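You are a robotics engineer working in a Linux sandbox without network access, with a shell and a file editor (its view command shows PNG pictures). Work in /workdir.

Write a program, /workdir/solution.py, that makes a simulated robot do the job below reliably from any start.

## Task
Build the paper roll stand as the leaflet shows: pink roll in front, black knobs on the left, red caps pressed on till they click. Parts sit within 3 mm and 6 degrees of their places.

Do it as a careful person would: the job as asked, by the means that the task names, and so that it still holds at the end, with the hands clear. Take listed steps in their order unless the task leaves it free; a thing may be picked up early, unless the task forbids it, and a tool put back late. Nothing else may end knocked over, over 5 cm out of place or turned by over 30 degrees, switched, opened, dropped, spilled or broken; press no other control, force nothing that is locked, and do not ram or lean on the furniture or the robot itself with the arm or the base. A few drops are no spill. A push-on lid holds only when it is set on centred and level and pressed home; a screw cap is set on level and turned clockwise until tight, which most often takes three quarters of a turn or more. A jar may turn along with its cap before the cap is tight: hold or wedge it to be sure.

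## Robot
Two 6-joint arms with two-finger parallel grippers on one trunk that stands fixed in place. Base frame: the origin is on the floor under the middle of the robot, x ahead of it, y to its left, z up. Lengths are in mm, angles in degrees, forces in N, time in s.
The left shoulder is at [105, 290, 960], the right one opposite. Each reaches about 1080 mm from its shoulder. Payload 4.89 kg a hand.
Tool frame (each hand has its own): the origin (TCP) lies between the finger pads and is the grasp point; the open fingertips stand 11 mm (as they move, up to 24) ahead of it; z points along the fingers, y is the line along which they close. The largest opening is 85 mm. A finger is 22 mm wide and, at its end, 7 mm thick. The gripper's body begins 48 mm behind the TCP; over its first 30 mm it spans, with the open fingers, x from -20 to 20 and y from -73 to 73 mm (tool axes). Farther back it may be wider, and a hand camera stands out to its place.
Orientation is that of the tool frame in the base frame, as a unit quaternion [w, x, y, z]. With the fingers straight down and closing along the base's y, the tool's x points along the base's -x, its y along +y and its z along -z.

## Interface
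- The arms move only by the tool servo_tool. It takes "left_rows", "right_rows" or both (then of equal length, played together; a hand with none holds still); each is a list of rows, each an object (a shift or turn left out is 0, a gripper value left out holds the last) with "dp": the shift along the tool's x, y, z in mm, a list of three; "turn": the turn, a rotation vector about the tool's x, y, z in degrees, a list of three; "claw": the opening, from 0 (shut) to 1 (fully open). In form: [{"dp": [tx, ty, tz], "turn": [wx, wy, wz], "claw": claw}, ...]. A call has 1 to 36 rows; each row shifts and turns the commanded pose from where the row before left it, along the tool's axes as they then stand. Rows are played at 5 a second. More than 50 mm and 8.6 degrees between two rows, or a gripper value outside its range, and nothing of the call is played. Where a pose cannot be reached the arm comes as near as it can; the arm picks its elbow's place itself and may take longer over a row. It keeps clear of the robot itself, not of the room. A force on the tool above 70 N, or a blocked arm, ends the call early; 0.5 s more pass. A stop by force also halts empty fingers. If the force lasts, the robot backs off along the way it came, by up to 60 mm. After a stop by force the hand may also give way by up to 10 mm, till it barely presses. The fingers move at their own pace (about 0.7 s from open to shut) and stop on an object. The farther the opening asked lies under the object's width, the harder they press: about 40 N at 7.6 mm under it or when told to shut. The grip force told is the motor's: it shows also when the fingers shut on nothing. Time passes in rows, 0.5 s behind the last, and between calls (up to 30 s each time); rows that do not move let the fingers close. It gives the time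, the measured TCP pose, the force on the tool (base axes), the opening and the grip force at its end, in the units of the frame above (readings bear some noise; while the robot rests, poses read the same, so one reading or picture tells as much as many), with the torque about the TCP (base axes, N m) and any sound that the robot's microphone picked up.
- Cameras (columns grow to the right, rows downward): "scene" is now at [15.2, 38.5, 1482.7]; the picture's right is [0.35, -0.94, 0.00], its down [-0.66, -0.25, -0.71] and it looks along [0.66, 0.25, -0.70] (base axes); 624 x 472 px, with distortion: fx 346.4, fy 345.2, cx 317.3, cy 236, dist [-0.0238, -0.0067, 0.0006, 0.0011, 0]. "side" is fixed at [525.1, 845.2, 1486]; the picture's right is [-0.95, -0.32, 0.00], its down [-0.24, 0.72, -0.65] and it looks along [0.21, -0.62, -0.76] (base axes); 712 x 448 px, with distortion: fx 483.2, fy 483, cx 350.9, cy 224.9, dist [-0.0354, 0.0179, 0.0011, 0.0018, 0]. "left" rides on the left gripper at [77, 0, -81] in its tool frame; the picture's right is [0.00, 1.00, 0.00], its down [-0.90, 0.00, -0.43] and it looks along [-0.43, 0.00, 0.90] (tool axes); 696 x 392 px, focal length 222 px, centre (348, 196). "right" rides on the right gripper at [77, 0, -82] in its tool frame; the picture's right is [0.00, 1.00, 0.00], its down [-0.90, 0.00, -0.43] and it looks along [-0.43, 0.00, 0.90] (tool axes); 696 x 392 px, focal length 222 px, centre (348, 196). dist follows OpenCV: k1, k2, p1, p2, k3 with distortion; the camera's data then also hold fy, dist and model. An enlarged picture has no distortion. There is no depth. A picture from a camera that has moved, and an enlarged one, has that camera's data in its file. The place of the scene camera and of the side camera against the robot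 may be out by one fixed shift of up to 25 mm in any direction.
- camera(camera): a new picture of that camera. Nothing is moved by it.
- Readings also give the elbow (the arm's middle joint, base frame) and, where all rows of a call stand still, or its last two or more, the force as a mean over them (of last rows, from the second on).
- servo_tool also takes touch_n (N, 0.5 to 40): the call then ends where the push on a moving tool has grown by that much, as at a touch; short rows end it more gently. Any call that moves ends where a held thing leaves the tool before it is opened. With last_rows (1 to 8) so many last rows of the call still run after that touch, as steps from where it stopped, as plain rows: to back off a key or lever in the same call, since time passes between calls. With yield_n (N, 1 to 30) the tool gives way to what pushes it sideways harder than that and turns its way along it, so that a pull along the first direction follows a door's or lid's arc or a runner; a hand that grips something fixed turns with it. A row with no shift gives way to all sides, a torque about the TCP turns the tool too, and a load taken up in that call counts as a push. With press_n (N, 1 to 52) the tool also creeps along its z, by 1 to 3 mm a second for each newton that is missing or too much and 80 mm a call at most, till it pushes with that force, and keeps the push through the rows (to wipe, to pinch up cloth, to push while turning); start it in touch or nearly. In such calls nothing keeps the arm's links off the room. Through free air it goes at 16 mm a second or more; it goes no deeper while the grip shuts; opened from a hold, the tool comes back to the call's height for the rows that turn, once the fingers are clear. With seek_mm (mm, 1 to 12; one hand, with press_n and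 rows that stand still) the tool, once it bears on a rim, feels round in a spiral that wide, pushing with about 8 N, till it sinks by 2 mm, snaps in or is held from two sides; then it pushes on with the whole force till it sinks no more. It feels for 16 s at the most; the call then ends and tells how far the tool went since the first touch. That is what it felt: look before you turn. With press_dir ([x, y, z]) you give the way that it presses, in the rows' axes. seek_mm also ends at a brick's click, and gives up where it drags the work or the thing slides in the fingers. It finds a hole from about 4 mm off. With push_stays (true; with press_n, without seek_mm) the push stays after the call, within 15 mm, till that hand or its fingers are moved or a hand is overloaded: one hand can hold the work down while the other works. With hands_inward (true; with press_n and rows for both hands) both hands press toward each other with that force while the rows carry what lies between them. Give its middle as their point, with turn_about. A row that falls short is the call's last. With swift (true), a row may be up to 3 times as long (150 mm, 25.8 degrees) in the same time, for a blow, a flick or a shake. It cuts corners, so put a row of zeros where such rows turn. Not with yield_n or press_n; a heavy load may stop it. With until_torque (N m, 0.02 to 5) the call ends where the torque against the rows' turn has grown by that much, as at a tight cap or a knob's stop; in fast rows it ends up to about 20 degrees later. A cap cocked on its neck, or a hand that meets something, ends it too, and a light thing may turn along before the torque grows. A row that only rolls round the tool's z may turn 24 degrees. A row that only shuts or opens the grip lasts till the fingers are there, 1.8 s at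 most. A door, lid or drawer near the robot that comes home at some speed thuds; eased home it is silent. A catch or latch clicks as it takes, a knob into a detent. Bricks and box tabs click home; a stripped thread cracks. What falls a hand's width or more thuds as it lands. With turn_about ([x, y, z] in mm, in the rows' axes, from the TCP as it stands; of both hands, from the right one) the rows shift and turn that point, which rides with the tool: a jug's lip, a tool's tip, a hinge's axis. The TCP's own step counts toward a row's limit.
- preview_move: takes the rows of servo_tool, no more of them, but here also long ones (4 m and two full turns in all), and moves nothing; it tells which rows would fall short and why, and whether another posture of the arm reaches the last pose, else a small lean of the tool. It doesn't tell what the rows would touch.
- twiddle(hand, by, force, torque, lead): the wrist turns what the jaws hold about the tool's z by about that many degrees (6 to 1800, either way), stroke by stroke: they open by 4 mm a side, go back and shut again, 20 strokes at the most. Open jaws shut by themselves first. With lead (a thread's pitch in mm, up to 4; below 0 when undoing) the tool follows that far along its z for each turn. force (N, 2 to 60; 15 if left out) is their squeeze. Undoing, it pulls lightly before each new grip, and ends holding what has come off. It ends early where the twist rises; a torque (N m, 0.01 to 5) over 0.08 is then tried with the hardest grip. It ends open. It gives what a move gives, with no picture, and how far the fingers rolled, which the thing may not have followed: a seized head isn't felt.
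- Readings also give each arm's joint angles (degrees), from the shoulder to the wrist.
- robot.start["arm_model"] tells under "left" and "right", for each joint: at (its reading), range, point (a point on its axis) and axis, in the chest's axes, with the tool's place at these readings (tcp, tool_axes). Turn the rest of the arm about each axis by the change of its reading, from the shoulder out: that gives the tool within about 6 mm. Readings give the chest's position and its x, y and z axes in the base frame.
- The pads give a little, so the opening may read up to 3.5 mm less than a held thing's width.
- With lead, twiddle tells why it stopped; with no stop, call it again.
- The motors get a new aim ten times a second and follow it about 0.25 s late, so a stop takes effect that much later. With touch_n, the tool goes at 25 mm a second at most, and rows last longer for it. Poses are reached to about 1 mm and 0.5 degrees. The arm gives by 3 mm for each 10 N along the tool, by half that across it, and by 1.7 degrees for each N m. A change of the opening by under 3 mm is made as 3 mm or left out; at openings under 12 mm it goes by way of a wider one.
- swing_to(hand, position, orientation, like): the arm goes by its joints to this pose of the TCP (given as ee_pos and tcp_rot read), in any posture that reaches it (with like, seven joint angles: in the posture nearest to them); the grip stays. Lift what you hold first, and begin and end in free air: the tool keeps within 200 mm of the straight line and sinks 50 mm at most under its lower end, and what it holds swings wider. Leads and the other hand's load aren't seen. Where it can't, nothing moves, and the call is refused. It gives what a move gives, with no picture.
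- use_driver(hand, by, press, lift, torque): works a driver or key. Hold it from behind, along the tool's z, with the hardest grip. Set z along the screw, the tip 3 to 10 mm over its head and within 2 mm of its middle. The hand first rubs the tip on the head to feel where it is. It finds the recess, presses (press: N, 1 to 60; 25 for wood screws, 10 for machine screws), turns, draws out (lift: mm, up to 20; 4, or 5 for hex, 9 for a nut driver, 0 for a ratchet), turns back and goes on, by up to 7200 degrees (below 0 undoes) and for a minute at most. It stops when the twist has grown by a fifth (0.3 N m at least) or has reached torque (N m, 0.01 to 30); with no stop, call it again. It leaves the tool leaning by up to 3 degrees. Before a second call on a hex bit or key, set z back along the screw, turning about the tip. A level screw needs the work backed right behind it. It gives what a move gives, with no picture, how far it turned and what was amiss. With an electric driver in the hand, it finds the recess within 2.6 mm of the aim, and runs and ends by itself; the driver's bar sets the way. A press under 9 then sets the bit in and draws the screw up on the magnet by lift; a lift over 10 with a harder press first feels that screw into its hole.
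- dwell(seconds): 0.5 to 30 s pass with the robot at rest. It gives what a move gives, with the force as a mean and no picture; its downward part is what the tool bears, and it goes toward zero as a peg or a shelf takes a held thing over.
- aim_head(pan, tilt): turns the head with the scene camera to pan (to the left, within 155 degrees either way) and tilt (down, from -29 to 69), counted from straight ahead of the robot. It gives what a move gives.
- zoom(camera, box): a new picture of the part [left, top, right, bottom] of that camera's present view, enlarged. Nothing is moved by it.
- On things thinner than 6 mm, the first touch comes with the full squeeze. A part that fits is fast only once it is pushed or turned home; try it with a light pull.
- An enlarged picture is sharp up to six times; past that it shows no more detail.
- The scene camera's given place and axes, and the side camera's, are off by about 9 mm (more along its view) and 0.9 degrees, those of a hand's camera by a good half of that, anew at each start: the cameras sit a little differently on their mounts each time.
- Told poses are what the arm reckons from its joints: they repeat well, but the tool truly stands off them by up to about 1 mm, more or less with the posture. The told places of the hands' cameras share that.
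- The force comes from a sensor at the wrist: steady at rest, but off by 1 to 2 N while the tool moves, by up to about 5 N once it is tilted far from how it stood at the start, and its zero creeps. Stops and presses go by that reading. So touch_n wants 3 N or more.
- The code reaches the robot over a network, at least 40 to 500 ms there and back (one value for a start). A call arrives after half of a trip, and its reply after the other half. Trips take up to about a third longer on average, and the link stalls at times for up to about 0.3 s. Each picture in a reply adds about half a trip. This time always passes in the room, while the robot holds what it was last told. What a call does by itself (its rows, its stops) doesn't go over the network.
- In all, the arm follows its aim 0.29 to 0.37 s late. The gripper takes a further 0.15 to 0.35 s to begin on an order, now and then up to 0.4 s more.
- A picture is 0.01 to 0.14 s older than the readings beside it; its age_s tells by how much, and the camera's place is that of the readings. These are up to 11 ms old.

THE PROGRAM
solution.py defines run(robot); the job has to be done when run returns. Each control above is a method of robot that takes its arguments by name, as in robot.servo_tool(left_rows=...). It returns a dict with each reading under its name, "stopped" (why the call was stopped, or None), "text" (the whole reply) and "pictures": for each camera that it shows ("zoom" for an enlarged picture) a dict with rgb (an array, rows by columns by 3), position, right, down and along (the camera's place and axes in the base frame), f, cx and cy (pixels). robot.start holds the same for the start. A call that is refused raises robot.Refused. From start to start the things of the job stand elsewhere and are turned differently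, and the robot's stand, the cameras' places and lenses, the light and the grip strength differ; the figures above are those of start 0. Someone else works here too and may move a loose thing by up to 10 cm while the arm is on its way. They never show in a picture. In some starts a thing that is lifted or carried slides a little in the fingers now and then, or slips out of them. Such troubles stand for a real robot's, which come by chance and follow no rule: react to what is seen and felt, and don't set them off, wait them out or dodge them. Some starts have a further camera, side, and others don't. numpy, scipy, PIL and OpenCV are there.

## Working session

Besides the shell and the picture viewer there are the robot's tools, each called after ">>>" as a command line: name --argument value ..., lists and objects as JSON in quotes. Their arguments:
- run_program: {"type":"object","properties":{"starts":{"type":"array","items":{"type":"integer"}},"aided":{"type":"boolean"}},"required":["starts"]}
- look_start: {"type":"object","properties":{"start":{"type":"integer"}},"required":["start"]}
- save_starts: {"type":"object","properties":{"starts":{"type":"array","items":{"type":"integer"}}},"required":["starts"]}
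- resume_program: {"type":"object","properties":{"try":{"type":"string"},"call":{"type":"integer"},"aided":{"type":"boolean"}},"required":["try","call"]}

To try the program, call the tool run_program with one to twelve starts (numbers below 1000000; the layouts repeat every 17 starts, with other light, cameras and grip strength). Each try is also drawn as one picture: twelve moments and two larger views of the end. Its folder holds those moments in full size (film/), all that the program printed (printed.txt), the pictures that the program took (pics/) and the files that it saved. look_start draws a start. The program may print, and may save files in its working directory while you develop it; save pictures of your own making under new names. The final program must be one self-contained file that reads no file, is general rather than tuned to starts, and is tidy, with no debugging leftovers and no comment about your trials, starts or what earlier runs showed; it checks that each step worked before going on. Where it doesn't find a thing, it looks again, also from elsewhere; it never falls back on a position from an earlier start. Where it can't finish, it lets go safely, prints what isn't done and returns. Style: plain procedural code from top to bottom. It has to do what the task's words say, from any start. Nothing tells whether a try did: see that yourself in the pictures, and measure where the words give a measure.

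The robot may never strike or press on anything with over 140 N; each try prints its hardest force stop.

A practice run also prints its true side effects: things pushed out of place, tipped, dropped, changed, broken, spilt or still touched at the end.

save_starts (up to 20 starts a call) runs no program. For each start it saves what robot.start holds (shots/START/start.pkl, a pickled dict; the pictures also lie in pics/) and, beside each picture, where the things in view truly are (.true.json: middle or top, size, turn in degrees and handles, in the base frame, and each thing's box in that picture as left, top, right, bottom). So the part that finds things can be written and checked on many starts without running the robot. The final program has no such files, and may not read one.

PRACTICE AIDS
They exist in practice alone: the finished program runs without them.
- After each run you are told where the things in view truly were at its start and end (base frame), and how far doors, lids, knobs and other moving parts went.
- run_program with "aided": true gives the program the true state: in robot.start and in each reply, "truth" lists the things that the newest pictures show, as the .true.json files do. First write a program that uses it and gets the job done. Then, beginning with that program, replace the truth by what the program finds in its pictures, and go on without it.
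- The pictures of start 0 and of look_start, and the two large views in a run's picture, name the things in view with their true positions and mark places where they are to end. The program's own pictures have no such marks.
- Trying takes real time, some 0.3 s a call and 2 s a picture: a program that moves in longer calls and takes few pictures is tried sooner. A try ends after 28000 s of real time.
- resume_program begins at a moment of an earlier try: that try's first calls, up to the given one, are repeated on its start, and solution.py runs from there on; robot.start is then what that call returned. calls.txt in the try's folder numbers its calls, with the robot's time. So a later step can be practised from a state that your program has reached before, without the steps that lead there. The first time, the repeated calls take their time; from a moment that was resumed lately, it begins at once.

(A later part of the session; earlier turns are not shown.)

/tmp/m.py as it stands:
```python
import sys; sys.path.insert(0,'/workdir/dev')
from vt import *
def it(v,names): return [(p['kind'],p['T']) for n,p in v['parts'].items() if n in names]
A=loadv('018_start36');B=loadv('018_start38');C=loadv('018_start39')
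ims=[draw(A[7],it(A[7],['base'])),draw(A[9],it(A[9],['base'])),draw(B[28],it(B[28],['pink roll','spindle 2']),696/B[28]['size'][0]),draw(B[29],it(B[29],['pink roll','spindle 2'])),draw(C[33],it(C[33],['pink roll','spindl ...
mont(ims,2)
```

```bash
cd /workdir; cat src/h_rolls.py; cat src/y_dev.py; cat dev/ed.py dev/dry.py dev/s.py
```

```text
# ---------------------------------------------------------------- rolls, spindles and caps

KNOB_GAP = 31  # between the knob and the roll while the two are carried
LANE = skin([box(-320, 110, -14, 14, -14, 14), box(-70, 70, -40, 40, -14, 34)], 8)  # the room that threading takes


def fingertip_pushes(point, way):
    """Tool poses that put the edge of the shut fingertips at the point, to push along x (way 1) or against it."""
    poses = []
    for (slant, cost), swing in itertools.product(((60, 0), (75, 0.5), (45, 0.5)), (0, 25, 50, -25, 65)):
        sin, cos = np.sin(np.radians(slant)), np.cos(np.radians(slant))
        z = np.array([way * cos, 0, -sin])
        origin = -11 * np.array([way * sin, 0, cos]) - fingertip(0) * z
        for s in BOTH:
            G = frame(origin, z, s * Y)
            poses.append((shift(point) @ turn(X, swing) @ G, cost + abs(swing) / 25 + (way * G[0, 0] > 0)))
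    return poses


def best_push(hand, spindle, way, length):
    """The best tool pose, in the spindle's frame, to push it by that length at its knob (way 1) or at its tip."""
    start = same_poses(spindle)[0]
    tools = fingertip_pushes((-20 if way > 0 else 202, 0, 0), way)
    for cost, G in sorted(((cost + reach_cost(hand, start @ G, 20), G) for G, cost in tools), key=lambda o: o[0]):
        poses = [start @ shift(way * x, 0, 0) @ G for x in (-12, length)]
        if cost < np.inf and all(spare_reach(hand, T) > 5 and clearance(hand, T, 0, [spindle], 8) > 2 for T in poses):
            return G
    return None


def push_spindle(hand, spindle, way, length):
    """Pushes a spindle along itself with the shut fingertips, which stay at its end."""
    start, G = same_poses(spindle)[0], best_push(hand, spindle, way, length)
    if G is None:
        raise Trouble(f'the {hand} hand cannot get at {spindle}')
    travel(hand, start @ shift(-12 * way, 0, 0) @ G, 0)
    slide(hand, start @ shift(way * length, 0, 0) @ G, 3, touch_n=6)
    W['parts'][spindle]['T'] = start @ shift((inv(start) @ W[hand]['T'] @ inv(G))[0, 3], 0, 0)


def shift_spindle(spindle, by):
    """Has whichever hand gets at it push a spindle along itself; gives that hand."""
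    way = np.sign(by)
    hand = min(W['hands'], key=lambda h: best_push(h, spindle, way, abs(by)) is None)
    take_over(hand)
    push_spindle(hand, spindle, way, abs(by))
    draw_back(hand, spindle, way)
    return hand


def draw_back(hand, spindle, way):
    slide(hand, shift(-12 * way * pose_of(spindle)[:3, 0]) @ W[hand]['aim'])


def threading_cost(hand, G, skip, T):
    """What it costs to thread a roll that lies at T, x the way the spindle goes in, with the grip G on the spindle."""
    reach = max(reach_cost(hand, T @ shift(x, 0, 0) @ G) for x in (-300, -130))
    if reach == np.inf or min(clearance(hand, T @ shift(x, 0, 0) @ G, 28, skip, 8) for x in (-300, -225, -150)) < 6:
        return np.inf
    gap = gap_to_parts(apply(T, LANE), skip, 30)
    return reach + beyond_table(apply(T, [(-210, 0, 0)])) / 12 + (30 - gap) / 8 if gap > 6 else np.inf


def threading_spots(hand, G, roll, spindle):
    """The best poses on the table to thread a roll at, with their costs."""
    table, spots, best = W['table frame'], [], []
    for x, y, yaw in itertools.product(range(-400, 401, 25), range(-250, 101, 15), range(0, 360, 15)):
        T = table @ shift(x, y, 26) @ turn(Z, yaw)
        if beyond_table(apply(T, [(-65, -30, 0), (-65, 30, 0), (65, -30, 0), (65, 30, 0)])) < 10:
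            spots.append((np.hypot(x, y) / 200 + beyond_table(apply(T, [(-210, 0, 0)])) / 12, T))
    for least, T in sorted(spots, key=lambda spot: spot[0]):
        if len(best) > 5 and least > best[5][1]:
            break
        line = apply(T, [(x, 0, -8) for x in range(-310, 101, 30)])
        beside = distance(SOLIDS['spindle'], apply(inv(pose_of(spindle)), line[8:])).min()
        if beside > 55 and gap_to_parts(line, [roll, spindle], 20) == 20:
            take = min(reach_cost(W['hands'][0], T @ frame((0, 0, 12), -Z, s * Y)) for s in BOTH)
            best.append((T, norm((T - table)[:2, 3]) / 200 + take + threading_cost(hand, G, [roll, spindle], T)))
            best.sort(key=lambda spot: spot[1])
    return [spot for spot in best[:6] if spot[1] < np.inf]


def lay_out(roll):
    """Gets a roll and a spindle to lie so that one hand can thread them; gives that hand and the spindle."""
    spare = [name for name in KIT[5][1] if name not in W['threaded'].values()]
    for attempt in range(2):
        takes = [(hand, name, choose_grip(hand, name, spindle_grips(), [(same_poses(name)[0], 0)]))
                 for hand in W['hands'] for name in sorted(spare, key=lambda n: norm(middle_of(n) - shoulder(hand)))]
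        for hand, spindle, G in [(hand, name, choice[0]) for hand, name, choice in takes if choice]:
            for T in [same_poses(roll)[0] @ turn(Z, a) for a in (0, 180)]:
                if T[2, 3] < W['table'] + 29 and threading_cost(hand, G, [roll, spindle], T) < 14:
                    W['parts'][roll]['T'] = T
                    return hand, spindle
            spots = [(T @ turn(Z, a), cost) for T, cost in threading_spots(hand, G, roll, spindle) for a in (0, 180)]
            if spots:
                turned = move_to_table(roll, roll_grips(), spots) % 2
                W['parts'][roll]['T'] = pose_of(roll) @ turn(Z, 180 * turned)
                return hand, spindle
        if not attempt:
            spots = [(T, cost + min(20, reach_cost(W['hands'][0], T @ spindle_grips()[0][0])))
                     for T, cost in free_spots(spare[0], LIES['spindle'][1][0])]
            move_to_table(spare[0], spindle_grips(True), spots)
    raise Trouble(f'there is no room to thread the {roll}')


def sight(hand, roll, spindle):
    """Measures the spindle's tip and the roll's bore in one picture; gives how far the roll has moved along."""
    before = pose_of(roll)
    close = snap(hand, np.vstack([apply(pose_of(spindle), [(170, 0, 0)]), apply(before, [(-70, 0, 22)])]), 24)
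    wide = snap(hand)
    track_in_hand(hand, spindle, [wide])
    track_in_hand(hand, spindle, [wide, close], np.eye(6)[[0, 2, 3, 4, 5]])
    if not track(roll, [close], np.eye(6)[[1, 2]], 12, 0, before):
        W['lost'].append(roll)
        raise Trouble(f'the {roll} is not where it was')


def thread(hand, spindle, roll):
    """Pushes a spindle into the roll that lies on the table, as far as the grip allows."""
    def goal(gap):
        return pose_of(roll) @ shift(-70 - gap, 0, -0.3)

    take_over(hand)
    pick_up(hand, spindle, spindle_grips(), [(goal(227), 0)], [roll])
    travel(hand, tool_for(hand, spindle, goal(227)))
    sight(hand, roll, spindle)
    slide(hand, tool_for(hand, spindle, goal(212)), 5)
    sight(hand, roll, spindle)
    slide(hand, tool_for(hand, spindle, goal(207)), 5)
    slide(hand, tool_for(hand, spindle, goal(177)), 3, touch_n=5)
    rested = pose_of(roll)
    track(roll, [snap(hand, apply(rested, [(-70, 0, -26), (-40, 0, 26)]), 30)], np.eye(6)[:2], 30, 0, rested)
    pushed = (inv(rested) @ pose_of(roll))[0, 3]
    W['parts'][roll]['T'] = shift(0, 0, W['table'] + 26 - rested[2, 3]) @ pose_of(roll)
    if pushed > 12:
        slide(hand, tool_for(hand, spindle, rested @ shift(-70 - 227, 0, 0)), 5)
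        raise Trouble(f'{spindle} missed the bore of the {roll}')
    slide(hand, tool_for(hand, spindle, rested @ shift(pushed - 70 - SPINDLE_GRIP - 20, 0, -0.8)), 5, touch_n=8)
    let_go(hand, 12, 60)
    W['parts'][spindle]['T'] = pose_of(roll) @ shift(-70 - SPINDLE_GRIP - 20, 0, -1.5)
    W['threaded'][roll] = spindle


def find_knob(roll, views):
    """Finds the spindle that sticks in a roll; gives the gap between its knob and the roll, None if there is none."""
    spindle, fits = W['threaded'][roll], []
    for T, gap in itertools.product([pose_of(roll) @ turn(Z, a) for a in (0, 180)], range(2, 130, 6)):
        guess = T @ shift(-70 - gap, 0, -1.5)
        if colour_agrees('spindle', guess, views):
            freedom = np.eye(6)[[0, 4, 5] if gap > 50 else [0]]  # half way in, it can sit askew
            fits.append((*fit('spindle', guess, views, freedom, [spindle], T), T))
    found, agree, T = max(fits, key=lambda result: result[1], default=(None, 0, None))
    log('knob', len(fits), agree, *([(inv(T) @ found)[:3, 3]] if fits else []), 'view', views[0].get('id'))  # DEV
    if agree < 0.4:
        return None
    W['parts'][roll]['T'] = T
    W['parts'][spindle] = {'kind': 'spindle', 'T': found}
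    return -70 - (inv(T) @ found)[0, 3]


def measure_gap(hand, roll):
    """Looks at a threaded roll on the table; gives the gap between it and the knob."""
    spindle = W['threaded'][roll]
    views = [look_from_above(hand, apply(pose_of(roll), [-50, 0, 0]), 190)]
    entry = W['parts'].pop(spindle)
    gap = find_knob(roll, views) if track(roll, views, far=30, angle=15) else None
    if gap is None:
        W['parts'][spindle] = entry
        W['lost'] += [roll, spindle]
        raise Trouble(f'the {roll} with {spindle} is not where it was')
    return gap


def hang_roll(roll, y):
    """Threads a roll on the table and lays it between the sides with its spindle in their slots."""
    hand = W['hands'][0]
    if roll not in W['threaded']:
        thread(*lay_out(roll), roll)
    spindle = W['threaded'][roll]
    take_over(hand)
    for _ in range(4):
        gap = measure_gap(hand, roll)
        if 24 < gap < KNOB_GAP + 6:
            break
        hand = shift_spindle(spindle, gap - KNOB_GAP)
    else:
        raise Trouble(f'{spindle} does not go through the {roll}')
    place = shift(0, y, AXLE_Z - 1.5)
    goals = [(pose_of('base') @ shift(0, 0, 2) @ place, 0)]
    hand = hand_for(roll, roll_grips(), goals, [spindle])
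    if hand is None:
        raise Trouble(f'the {roll} cannot be taken to its place')
    pick_up(hand, roll, roll_grips(), goals, riders=[spindle])
    aside = shift(-np.clip((29 - gap) / 2, 0, 1.5), 0, 0)
    seat(hand, roll, aside @ place, 50)
    let_go(hand, 5, 60)
    enter(roll, place)
    enter(spindle, shift(KNOB_X, y, AXLE_Z))
    W['parts'][spindle]['T'] = pose_of('base') @ aside @ shift(-70 - gap, y, AXLE_Z)
    if max(inspect(hand, [roll, spindle], 15)) > 15:
        W['built'] = [name for name in W['built'] if name not in (roll, spindle)]
        W['lost'] += [roll, spindle]
        raise Trouble(f'the {roll} does not hang in its place')


def push_home(roll):
    """Pushes a hung roll's spindle in from the left until the knob is at the side."""
    spindle = W['threaded'][roll]
    for _ in range(3):
        short = KNOB_X + 1.5 - on_stand(spindle)[0, 3]
        if short < 2:
            return
        if max(inspect(shift_spindle(spindle, short), [roll, spindle], 15)) > 15:
            break
    raise Trouble(f'{spindle} does not go home')


def cap_places(y):
    return [(shift(CAP_X, y, AXLE_Z) @ turn(X, swing), abs(swing) / 20) for swing in (0, 20, 35, -20, 50)]


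def cap_needs():
    presses = [(T @ G, a + b) for T, a in cap_places(AXLE_Y)[:3] for G, b in cap_grips()]
    return [('right', presses), ('left', fingertip_pushes((KNOB_X - 20, AXLE_Y, AXLE_Z), 1))]


def nudge_both(targets):
    reply = call('servo_tool', **{hand + '_rows': rows_for(W[hand]['aim'], [T] * 3) for hand, T in targets.items()})
    for hand, T in targets.items():
        W[hand].update(aim=T, samples=0)
    return reply


def press_cap(roll):
    """The right hand presses a cap on a roll's spindle until it clicks, while the left one backs the knob."""
    spindle = W['threaded'][roll]
    places = cap_places(W['places'][spindle][1, 3])
    goals = [(pose_of('base') @ T, cost) for T, cost in places]
    caps = [name for name in KIT[6][1] if name not in W['built'] and choose_grip('right', name, cap_grips(), goals, [spindle])]
    if not caps:
        raise Trouble('no cap can be taken to its place')
    cap = caps[0]
    take_over('right')
    place = places[pick_up('right', cap, cap_grips(), goals, [spindle])][0]

    def goal(x):
        return tool_for('right', cap, pose_of('base') @ shift(x, 0, 0) @ place)

    hover('right', lambda: goal(32))
    stand = pose_of('base')
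    axis = stand[:3, 0]
    close = [snap('right', apply(stand @ place, [(-5, 0, 0), (55, 0, 0)]), 22)]
    track_in_hand('right', cap, close)
    push_spindle('left', spindle, 1, KNOB_X + 1.5 - on_stand(spindle)[0, 3])
    slide('right', goal(18), 5)
    slide('right', goal(7), 3, touch_n=8)
    home, start = W['left']['T'][:3, 3], W['right']['force']
    for _ in range(40):
        reply = nudge_both({'right': shift(-1.5 * axis) @ W['right']['aim'],
                            'left': shift(0.9 * (home - W['left']['T'][:3, 3])) @ W['left']['aim']})
        R = stand[:3, :3]  # DEV
        log('press', on_stand(cap)[:3, 3] - place[:3, 3], 'F', (W['right']['force'] - start) @ R, 'L', (W['left']['T'][:3, 3] - home) @ R, W['left']['force'] @ R, W['right']['opening'])  # DEV
        clicked = any(sound in reply['text'] for sound in ('click', 'snap'))
        if clicked or reply['stopped'] or (W['right']['force'] - start) @ axis > 48:
            break
    nudge_both({'right': W['right']['T'], 'left': shift(-3 * axis) @ W['left']['T']})
    draw_back('left', spindle, 1)
    if not clicked:
        slide('right', goal(25), 3, touch_n=12)
        raise Trouble(f'{cap} did not click on')
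    slide('right', goal(0), 3)
    let_go('right', 12, 50)
    enter(cap, place)
    enter(spindle, W['places'][spindle])


def centre(roll):
    """Brings a capped spindle and its roll to the middle of their play between the sides."""
    spindle, hand = W['threaded'][roll], W['hands'][0]
    for _ in range(4):
        if max(inspect(hand, [roll, spindle], 5)) > 6:
            break
        if on_stand(spindle)[0, 3] < KNOB_X - 1:
            hand = shift_spindle(spindle, KNOB_X + 0.5 - on_stand(spindle)[0, 3])
        elif abs(on_stand(roll)[0, 3]) > 1.5:
            goals = [(pose_of('base') @ W['places'][roll], 0)]
            hand = hand_for(roll, roll_grips(), goals, [spindle])
            if hand is None:
                break
            off = on_stand(roll)[0, 3]
            pick_up(hand, roll, roll_grips(), goals, [spindle], lift=1.5)
            slide(hand, shift(-off * pose_of('base')[:3, 0]) @ W[hand]['aim'], 2)
            slide(hand, shift(0, 0, -1.5) @ W[hand]['aim'])
            let_go(hand, 5, 60)
            enter(roll, W['places'][roll])
        else:
            return
    raise Trouble(f'the {roll} does not hang in the middle')


import pickle, time  # DEV
DEV = {'views': [], 'log': None, 'tag': ''}  # DEV
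np.set_printoptions(suppress=True, precision=2, linewidth=200)  # DEV


def log(*words):  # DEV
    if DEV['log'] is None: DEV['log'] = open('log.txt', 'w')  # DEV
    words = [round(float(w), 2) if isinstance(w, (float, np.floating)) else w for w in words]  # DEV
    print(f"[{W.get('reply', {}).get('t', 0):.0f}|{DEV.get('n', 0)}]", *words, file=DEV['log'], flush=True)  # DEV


def dev_call(control, arguments, reply):  # DEV
    DEV['n'] = DEV.get('n', 0) + 1  # DEV
    if reply.get('truth'): DEV['truth'] = reply['truth']  # DEV
    extra = [l for l in reply['text'].split('\n') if l and not l.startswith(('t:', 'left_', 'right_', 'chest', 'head pan', 'left joints', 'right joints'))]  # DEV
    if control == 'servo_tool' and (extra or len(arguments) > 1):  # DEV
        h = 'left' if 'left_rows' in arguments else 'right'  # DEV
        log('   ', h, {k: v for k, v in arguments.items() if 'rows' not in k}, W[h]['T'][:3, 3], 'F', W[h]['force'], 'w', W[h]['opening'], ' | '.join(extra).replace('; the commanded pose now lies on the row\'s line, as far along as the tool got', '')[:330])  # DEV


def dev_view(view, rgb):  # DEV
    if DEV.get('off'): return  # DEV
    d = {k: v for k, v in view.items() if k != 'image'}  # DEV
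    d.update(png=cv2.imencode('.png', rgb)[1], truth=DEV.get('truth'), parts={n: dict(p) for n, p in W.get('parts', {}).items()}, n=DEV.get('n', 0), table=W.get('table'))  # DEV
    view['id'] = d['id'] = len(DEV['views']); DEV['views'].append(0)  # DEV
    with open('views.pkl', 'ab') as f: pickle.dump(d, f)  # DEV




def save_state(tag):  # DEV
    pickle.dump({k: v for k, v in W.items() if k != 'robot'}, open(f'W_{tag}.pkl', 'wb')); log('SAVED', tag)  # DEV


def load_state(robot, path, n):  # DEV
    W.update(pickle.load(open(path, 'rb'))); W['robot'] = robot; DEV['n'] = n  # DEV


def sub(path, old, new, count=1):
    path='/workdir/src/'+path; s=open(path).read(); assert old in s, (path, old); open(path,'w').write(s.replace(old,new,count))
def cut(path, start, end=None, new=''):
    path='/workdir/src/'+path; s=open(path).read(); i=s.index(start); j=s.index(end,i) if end else len(s); open(path,'w').write(s[:i]+new+s[j:])
import sys,json,glob,pickle,time,io,os,traceback
sys.path.insert(0,'/workdir/dev')
import numpy as np, sol
from sol import *
from vt import truthT
def things(k):
    out=[]
    for f in sorted(glob.glob(f'/workdir/shots/{k}/pics/*.true.json')):
        for t in json.load(open(f))['things']:
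            if not any(t['name']==o['name'] and norm(np.subtract(t['centre'],o['centre']))<5 for o in out): out.append(t)
    return out
class Fake:
    class Refused(Exception): pass
    def __init__(s,start):
        s.start=start; s.T={}; s.w={h:85. for h in HANDS}; s.t=0
        for h in HANDS:
            w,x,y,z=start[h+'_tcp_rot']; T=shift(start[h+'_ee_pos']); T[:3,:3]=Rotation.from_quat([x,y,z,w]).as_matrix(); s.T[h]=T
    def servo_tool(s,**a):
        for h in HANDS:
            for r in a.get(h+'_rows',[]):
                assert norm(r.get('dp',[0,0,0]))<=50 and norm(r.get('turn',[0,0,0]))<=8.6, r
                s.T[h]=s.T[h]@shift(r.get('dp',[0,0,0]))@turn(r.get('turn',[0,0,0])); s.t+=.2
                assert posture(h,s.T[h])[0]>-3, ('out of reach',h,posture(h,s.T[h])[0])
                if 'claw' in r:
                    w=85*r['claw']; s.w[h]=w+9 if (w<s.w[h] and round(w+9,1) in (20,12,52,16,26,21.5)) else w
        s.t+=.7
        d={'stopped':None,'text':'heard: snap' if len([k for k in a if 'rows' in k])==2 else '','t':s.t}
        for h in HANDS:
            x,y,z,w=Rotation.from_matrix(s.T[h][:3,:3]).as_quat()
            d.update({h+'_ee_pos':s.T[h][:3,3].tolist(),h+'_tcp_rot':[w,x,y,z],h+'_gripper_width':s.w[h],h+'_force':[0,0,0],h+'_grip_force':0,h+'_wrist_torque':[0,0,0]})
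        return d
def fake_survey(k,move=np.eye(4)):
    P=W['parts']; th=things(k)
    for t in th:
        kind,T=truthT(t)
        if kind is None or kind in('rest','cradle'): continue
        name=next(n for n in dict(KIT)[kind] if n not in P); P[name]={'kind':kind,'T':move@T}
    tf=table_frame(pose_of('base'))
    for n in KIT[5][1]:
        if n in P and pose_of(n)[:3,0]@tf[:3,0]<0: P[n]['T']=pose_of(n)@shift(182,0,0)@turn(Z,180)
    if 'spindle 2' not in P and 'spindle 1' in P: P['spindle 2']={'kind':'spindle','T':pose_of('spindle 1')@shift(0,48,0)}
    assert all(n in P for n in KIND),[n for n in KIND if n not in P]
    hand=min(HANDS,key=lambda h:norm(pose_of('base')[:3,3]-shoulder(h)))
    W['table frame']=tf; W['hull']=ConvexHull(np.vstack([apply(pose_of(n),SKIN[KIND[n]])[:,:2] for n in KIND])).equations
    mark_surroundings(); W['hands']=hand,other(hand); park(other(hand))
    travel(hand, drawn_in(hand, frame(apply(tf,(0,-100,230)), -Z, -tf[:3, 0]), 20), 85)
    log('labelposes',[(round((pose_of('base')@turn(Z,a))[:3,1]@tf[:3,1],1),label_pose(hand,pose_of('base')@turn(Z,a),230) is not None) for a in (0,180)])
def fake_knob(roll):
    W['parts'][W['threaded'][roll]]=e=sys._getframe(2).f_locals['entry']
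    return -70-(inv(pose_of(roll))@e['T'])[0,3]
def dry(k,move=np.eye(4),tag=None):
    W.clear(); tag=tag or k
    DEV.update(log=open(f'/workdir/dry/{tag}.txt','w'),n=0,strict=True)
    sol.survey=lambda: fake_survey(k,move); sol.survey.__name__='survey'
    sol.snap=lambda *a,**k: {}
    sol.track=lambda *a,**k: True
    sol.track_stand=lambda v: v.update(levelled=np.eye(4)) is None
    sol.track_in_hand=sol.colour_agrees=lambda *a,**k: True
    sol.find_knob=lambda roll,views: fake_knob(roll)
    sol.table_white=lambda v: 1
    sol.save_state=lambda t: log('STATE',t)
    sol.dev_call=lambda *a: None
    t0=time.process_time(); r=Fake(pickle.load(open(f'/workdir/shots/{k}/start.pkl','rb')))
    start_up(r); msg='ok'
    so=sys.stdout; sys.stdout=io.StringIO()
    try: sol.build()
    except Trouble as e: msg='TROUBLE '+str(e)+' @'+'>'.join(f.name for f in traceback.extract_tb(e.__traceback__)[3:])
    except Exception as e: msg='CRASH '+repr(e)+' @'+'>'.join(f'{f.name}:{f.lineno}' for f in traceback.extract_tb(e.__traceback__)[3:])
    sys.stdout=so
    txt=open(f'/workdir/dry/{tag}.txt').read()
    return f"{tag} {W.get('hands',['?'])[0]} built {len(W['built'])} drags {txt.count('] drag')} t {r.t:.0f} cpu {time.process_time()-t0:.0f} {msg}"
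if __name__=='__main__':
    os.makedirs('/workdir/dry',exist_ok=True)
    from multiprocessing import Pool
    ks=[int(a) for a in sys.argv[1:]] or range(17)
    with Pool(2) as p:
        for l in p.imap(dry,ks): print(l,flush=True)
import sys,glob,re
for d in sorted(glob.glob(f'/workdir/runs/{sys.argv[1]}*')):
    L=open(d+'/log.txt').read().split('\n')[:-1]
    print('==',d.split('/')[-1],L[-1][:10])
    out=[]
    for l in L:
        m=re.match(r'\[(\d+)\|(\d+)\] (.*)',l)
        if not m: continue
        t,n,s=m.groups()
        if s.startswith('TROUBLE'): out.append(f'[{t}] {s}')
        elif s.startswith('in hand'):
            v=[float(x) for x in re.findall(r'-?\d+\.\d*',s[s.index('['):])]
            if max(map(abs,v[:3]))>2.5 or max(map(abs,v[3:6]))>2: out.append(f'[{t}] {s}')
        elif s.startswith('seat'):
            v=[float(x) for x in re.findall(r'-?\d+\.\d*',s[s.index('['):])]
            if v[2]>2.5: out.append(f'[{t}] {s[:s.index("]")+1]}')
        elif s.startswith(('seek','drag ')): out.append(f'[{t}] {s[:70]}')
        elif 'left the tool' in s or 'thud' in s or 'leaves' in s: out.append(f'[{t}] {s[-120:]}')
    print('\n'.join(re.sub(' +',' ',o) for o in out))
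    mis=[l for l in L if 'misfits' in l]
    if mis: print(re.sub("[' ]",'',mis[-1]))
```

View /workdir/start0/pics/000_side.png

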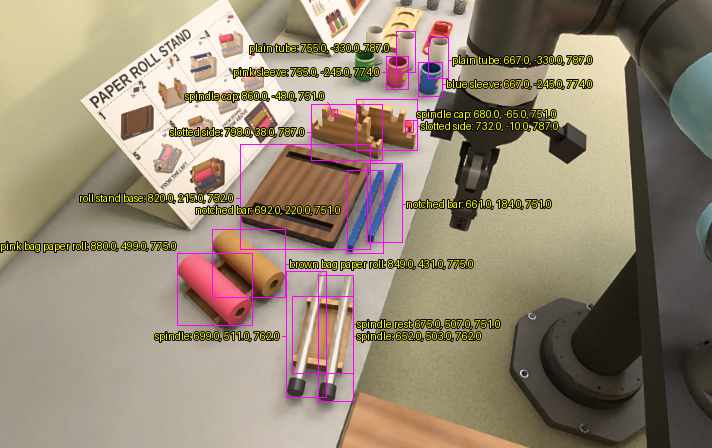

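```bash
cd /workdir; ls runs | tail -20; python dev/s.py 019 | cut -c1-170 | head -120; cat dev/m.py dev/build.py
```

```text
014_start17
015_start17
016_start17
016_start18
017_start17
017_start18
018_start35
018_start36
018_start37
018_start38
018_start39
018_start40
019_start41
019_start43
019_start44
019_start45
019_start46
019_start50
019_start53
019_start55
== 019_start41 [419|220] 
[58] seat side 1 0 [-0.21 -0.82 10.75]
[59] seat side 1 0 [0.41 0.25 8.05]
[63] in hand side 1 [ 1.37 -0. -0.26] [ 0. -3.16 0. ] 0.73 view 9
[88] -0.3 -0.2] w 11.2 stopped in row 6 (left hand): the held thing left the tool; the commanded pose is now the measured one
[88] TROUBLE side 2 slipped out of the fingers
[110] -0.1 -0.2] w 11.2 stopped in row 7 (left hand): the held thing left the tool; the commanded pose is now the measured one
[110] TROUBLE side 2 slipped out of the fingers
[318] TROUBLE the pink roll with spindle 1 is not where it was
[338] TROUBLE the pink roll with spindle 1 is not where it was
[358] TROUBLE the pink roll with spindle 1 is not where it was
[378] TROUBLE the pink roll with spindle 1 is not where it was
[399] TROUBLE the pink roll with spindle 1 is not where it was
[419] TROUBLE the pink roll with spindle 1 is not where it was
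[232|119]misfits{bar1:0.5}
== 019_start43 [716|349] 
[150] TROUBLE bar 2 is not where it was
[205] drag [ 699.16 -474.43] -134.09 -> [ 624.11 -422.63 738.42] 0 grip [ 
[414] in hand brown roll [ 1.12 0. -2.05] [ 0. -2.32 0. ] 0.77 view 46
[716|349]misfits{side1:0.5,side2:0.4,bar1:inf,bar2:0.7,pinkroll:1.4,brownroll:1.5,cap1:0.3,spindle1:1.3,cap2:0.6,spindle2:1.0}
== 019_start44 [360|110] 
[44] drag [902.92 217.18] -97.74 -> [875.22 236.08 738.88] 0 grip [-104.2 
[81] 7 0.6 0.3] w 11.2 stopped in row 7 (left hand): the held thing left the tool; the commanded pose is now the measured one
[81] TROUBLE side 1 slipped out of the fingers
[99] TROUBLE side 2 is not where it was
[161] TROUBLE side 2 was not found again
[227] TROUBLE side 2 was not found again
[294] TROUBLE side 2 was not found again
[360] TROUBLE side 2 was not found again
== 019_start45 [463|238] 
[153] TROUBLE bar 1 is not where it was
[204] drag [ 762.8 -521.38] -45.33 -> [ 688.06 -488.17 739.05] 0 grip [ 0
[223] drag [ 695.92 -492.73] -47.4 -> [ 688.06 -488.17 739.05] -59.83 grip 
[244] 0.2 0. ] w 62.7 stopped in row 3 (right hand): the held thing left the tool; the commanded pose is now the measured one
[250] drag [ 696.99 -486.97] -106.52 -> [ 668.06 -468.17 739.05] 0 grip [ -
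[362] TROUBLE the pink roll with spindle 1 is not where it was
[382] TROUBLE the pink roll with spindle 1 is not where it was
[402] TROUBLE the pink roll with spindle 1 is not where it was
[422] TROUBLE the pink roll with spindle 1 is not where it was
[443] TROUBLE the pink roll with spindle 1 is not where it was
[463] TROUBLE the pink roll with spindle 1 is not where it was
[199|97]misfits{bar1:0.7}
== 019_start46 [446|226] 
[103] seat side 2 0 [-0.05 -0.26 11.82]
[104] seat side 2 0 [-0.21 -3.81 6.13]
[108] in hand side 2 [-2.07 -0. -0.23] [0. 4.69 0. ] 0.8 view 14
[200] drag [863.12 202.66] -3.38 -> [800.08 161.16 738.68] 0 grip [ 0. 71.
[219] drag [807.86 164.96] -1.42 -> [800.08 161.16 738.68] -75.0 grip [ -0. 
[337] TROUBLE the pink roll with spindle 1 is not where it was
[359] TROUBLE the pink roll with spindle 1 is not where it was
[381] TROUBLE the pink roll with spindle 1 is not where it was
[403] TROUBLE the pink roll with spindle 1 is not where it was
[424] TROUBLE the pink roll with spindle 1 is not where it was
[446] TROUBLE the pink roll with spindle 1 is not where it was
[195|97]misfits{bar2:0.3}
== 019_start50 [849|348] 
[59] TROUBLE not found: bar 2
[98] TROUBLE not found: bar 2
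[136] TROUBLE not found: bar 2
[174] TROUBLE not found: bar 2
[346] drag [ 749.49 -498.95] -133.22 -> [ 660.51 -417.46 738.02] 0 grip [ 
[633] TROUBLE the brown roll with spindle 2 is not where it was
[726] TROUBLE spindle 2 was not found again
[811] TROUBLE spindle 2 cannot be taken to a free spot
[841] TROUBLE spindle 2 cannot be taken to a free spot
[845] TROUBLE spindle 2 cannot be taken to a free spot
[849] TROUBLE spindle 2 cannot be taken to a free spot
[543|258]misfits{pinkroll:3.0,spindle1:2.2}
== 019_start53 [316|181] 
[42] drag [909.9 188.25] -0.07 -> [879.91 203.29 738.61] 0 grip [-104.2 
[64] drag [881.75 199.04] -0.98 -> [879.91 203.29 738.61] 0 grip [-104.2 
[82] drag [880.55 200.43] -1.6 -> [879.93 218.29 738.61] 0 grip [-104.2 
[157] TROUBLE side 2 cannot be taken to its place
[189] TROUBLE side 2 cannot be taken to its place
[221] TROUBLE side 2 cannot be taken to its place
[253] TROUBLE side 2 cannot be taken to its place
[284] TROUBLE side 2 cannot be taken to its place
[316] TROUBLE side 2 cannot be taken to its place
[132|66]misfits{side1:0.4}
== 019_start55 [688|322] 
[552] in hand cap 1 [-0.02 0. -4.21] [ 0. 6.37 -0. ] 0.78 view 60
[688|322]misfits{side1:0.3,side2:0.2,bar1:0.6,bar2:0.3,pinkroll:1.0,brownroll:1.2,cap1:0.8,spindle2:0.6,cap2:0.8,spindle1:0.9}
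"""python dev/m.py scale cols run:id:names ..."""
import sys; sys.path.insert(0,'/workdir/dev')
from vt import *
s=float(sys.argv[1]); ims=[]; C={}
for a in sys.argv[3:]:
    r,i,*n=a.split(':'); n=n[0].replace('_',' ').split(',') if n else []
    L=C.setdefault(r,None) or C.__setitem__(r,loadv(r)) or C[r]; v=L[int(i)]
    w=L[min(v['id']+1,len(L)-1)] if 'next' in n else v
    ims.append(draw(v,[(p['kind'],p['T']) for k,p in w['parts'].items() if k in n or 'all' in n and p['kind'] in EDGES],s*696/v['size'][0],label=r[-2:]+':'+i))
mont(ims,int(sys.argv[2]))
import sys,glob,re
final='final' in sys.argv
tail=[a for a in sys.argv[1:] if a.endswith('.py')]
files=sorted(f for f in glob.glob('/workdir/src/*.py') if not (tail and f.split('/')[-1].startswith('z_')))
src=''.join(open(f).read() for f in files+tail)
if final:
    src='\n'.join(l for l in src.split('\n') if not l.rstrip().endswith('# DEV'))
    src=re.sub(r'\n{4,}','\n\n\n',src).rstrip('\n')+'\n'
open('/workdir/solution.py','w').write(src)
open('/workdir/dev/sol.py','w').write(src)
compile(src,'solution.py','exec'); print(len(src.split('\n')),'lines')
```

```bash
cd /workdir; grep -n "bar 2" runs/019_start43/log.txt | cut -c1-200 | head -14; echo; grep -n "bar 1" runs/019_start45/log.txt | cut -c1-200 | head -12; echo; grep -n "search bar" runs/019_start50/log.txt | cut -c1-200; grep -h "is not where it was" runs/01[5-9]*/log.txt | cut -d']' -f2 | sort | uniq -c; ls runs/019_start44 runs/019_start44/film; cat dev/vt.py
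```

```text
7:[18|9] search bar 2 [ 646.5  -250.5   737.85] [0.79 0.61]
18:[18|9] track bar 2 [-0.  0.  0.] [ 0.  0. -0.] 0.79 view 3
78:[145|66] grip bar 2 180 0.55 [ 0.    0.   28.84] z [ 0.  0. -1.] room 6.59 8
79:[145|66] grip bar 2 180 0.55 [ 0.    0.   28.84] z [ 0.  0. -1.] room 6.59 8
80:[147|67] grip bar 2 180 0.55 [ 0.    0.   28.84] z [ 0.  0. -1.] room 6.59 8
81:[150|69] track bar 2 [ 3.42 23.89  0.  ] [ 0.    0.   -8.13] 0.26 view 19
82:[150|69] TROUBLE bar 2 is not where it was
84:[161|76] search bar 2 [ 668.48 -309.88  738.48] [0.68 0.57 0.49 0.48 0.47 0.42 0.41 0.33 0.3  0.29]
85:[161|76] grip bar 2 180 2.23 [20.    0.   28.84] z [ 0.  0. -1.] room 6.59 8
86:[161|76] grip bar 2 180 2.23 [20.    0.   28.84] z [ 0.  0. -1.] room 6.59 8
87:[163|77] grip bar 2 180 2.23 [20.    0.   28.84] z [ 0.  0. -1.] room 6.59 8
88:[165|79] track bar 2 [-1.04 -0.68  0.  ] [ 0.    0.   -0.05] 0.98 view 22
91:[173|83] lifted bar 2 F [-0.1  0.  -1.8] [0.01, -0.02, 0.0]
94:[178|87] in hand bar 2 [-0. -0. -0.] [ 0.  0. -0.] 0.82 view 23

6:[17|9] search bar 1 [ 651.89 -415.75  739.54] [0.87 0.74 0.68 0.56 0.24 0.24 0.23 0.23]
17:[17|9] track bar 1 [0. 0. 0.] [ 0.  0. -0.] 0.87 view 3
58:[110|49] grip bar 1 172 none
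59:[110|49] grip bar 1 0 none
76:[146|68] grip bar 1 136 none
77:[146|68] grip bar 1 0 none
78:[146|68] grip bar 1 900 11.82 [-75.     0.    28.84] z [ 0.  0. -1.] room 1.28 6.59
79:[150|69] grip bar 1 900 11.82 [-75.     0.    28.84] z [ 0.  0. -1.] room 1.28 6.59
80:[153|71] track bar 1 [  2.62 -21.5    0.  ] [0.   0.   7.32] 0.11 view 19
81:[153|71] TROUBLE bar 1 is not where it was
83:[164|78] search bar 1 [ 592.66 -369.83  739.32] [0.73 0.62 0.62 0.58 0.54 0.54 0.53 0.53 0.52 0.41]
84:[164|78] grip bar 1 134 0.36 [ 0.    0.   28.84] z [ 0.  0. -1.] room 6.59 8

6:[18|9] search bar 1 [ 603.03 -456.86  738.26] [0.52 0.48 0.47 0.36 0.34 0.26 0.23]
7:[18|9] search bar 2 [ 624.94 -335.68  738.26] [0.47 0.23]
16:[48|13] search bar 2 [ 623.24 -333.96  738.26] [0.46 0.24]
17:[59|19] search bar 2 [ 624.67 -335.4   738.26] [0.44 0.25]
24:[74|28] search bar 2 [ 624.57 -335.39  738.19] [0.46 0.21]
25:[87|32] search bar 2 [ 623.15 -333.97  738.19] [0.42 0.18]
26:[98|38] search bar 2 [ 624.55 -335.44  738.19] [0.44 0.22]
33:[113|47] search bar 2 [ 624.99 -335.69  737.73] [0.48 0.24]
34:[125|51] search bar 2 [ 623.76 -334.65  737.73] [0.37 0.25]
35:[136|57] search bar 2 [ 624.72 -335.65  737.73] [0.45 0.26]
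42:[151|66] search bar 2 [ 624.13 -335.05  738.15] [0.42 0.22]
43:[163|70] search bar 2 [ 623.13 -333.97  738.15] [0.43 0.21]
44:[174|76] search bar 2 [ 623.77 -334.86  738.15] [0.42]
51:[189|85] search bar 2 [ 625.01 -335.8   738.25] [0.57 0.12]
      1  TROUBLE bar 1 is not where it was
      1  TROUBLE bar 2 is not where it was
      1  TROUBLE cap 1 is not where it was
      1  TROUBLE cap 2 is not where it was
      1  TROUBLE side 2 is not where it was
      1  TROUBLE the brown roll with spindle 2 is not where it was
      6  TROUBLE the pink roll is not where it was
     19  TROUBLE the pink roll with spindle 1 is not where it was
      2  TROUBLE the stand is not where it was
runs/019_start44:
calls.txt
film
film.png
log.txt
pics
printed.txt
solution.py
views.pkl

runs/019_start44/film:
00_0s.png
01_40s.png
02_58s.png
03_76s.png
04_96s.png
05_116s.png
06_136s.png
07_173s.png
08_213s.png
09_254s.png
10_312s.png
11_361s.png
import pickle,sys,glob,numpy as np,cv2
sys.path.insert(0,'/workdir/dev')
import sol
from sol import *
def loadv(run):
    L=[]
    d=run if '/' in run else glob.glob(f'/workdir/runs/{run}*')[0]
    with open(d+'/views.pkl','rb') as f:
        while True:
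            try: v=pickle.load(f)
            except EOFError: break
            L.append(v)
    return L
def opened(v):
    if 'rgb' not in v:
        v['rgb']=cv2.imdecode(v['png'],1); v['image']=cv2.GaussianBlur(v['rgb'].astype(np.float32),(0,0),0.8)
    return v
def draw(v,items=(),s=1.0,gamma=0.8,label=None):
    v=opened(v)
    im=cv2.resize((255*(v['rgb']/255)**gamma).astype(np.uint8),None,fx=s,fy=s,interpolation=cv2.INTER_CUBIC if s>1 else cv2.INTER_AREA)
    for it in items:
        kind,T=it[:2]; col=it[2] if len(it)>2 else (0,255,0)
        P,D=outline(kind,T,v)
        for u in project(v,P)[0]: cv2.circle(im,tuple(np.round(((u+.5)*s-.5)*8).astype(int)),5,col,-1,cv2.LINE_AA,3)
    cv2.putText(im,str(v.get('id','') if label is None else label),(4,16),0,.55,(255,0,0),2)
    return im
def mont(ims,cols,path='/workdir/pics/a.png'):
    h=max(i.shape[0] for i in ims);w=max(i.shape[1] for i in ims)
    out=np.zeros((h*((len(ims)+cols-1)//cols),w*cols,3),np.uint8)
    for k,i in enumerate(ims): out[k//cols*h:k//cols*h+i.shape[0],k%cols*w:k%cols*w+i.shape[1]]=i
    cv2.imwrite(path,out[:,:,::-1])
def truthT(t,table=740):
    c=np.array(t['centre']);n=t['name'];y=t['yaw']
    foot=shift(c[0],c[1],table)
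    if n=='roll stand base': return 'base',foot@turn(Z,y)
    if n=='slotted side': return 'side',foot@turn(Z,y)
    if n=='notched bar': return 'bar',foot@turn(Z,y)
    if n.endswith('paper roll'): return n.split()[0],shift(c)@turn(Z,y+90)
    if n=='spindle cap': return 'cap',foot@turn(Y,-90)
    if n=='spindle':
        return 'spindle',shift(c)@turn(Z,wrap(y,180)-90)@shift(-91,0,0)
    if n=='spindle rest': return 'rest',foot@turn(Z,y+90)
    if n=='roll cradle': return 'cradle',foot@turn(Z,y+90)
    return None,None
```

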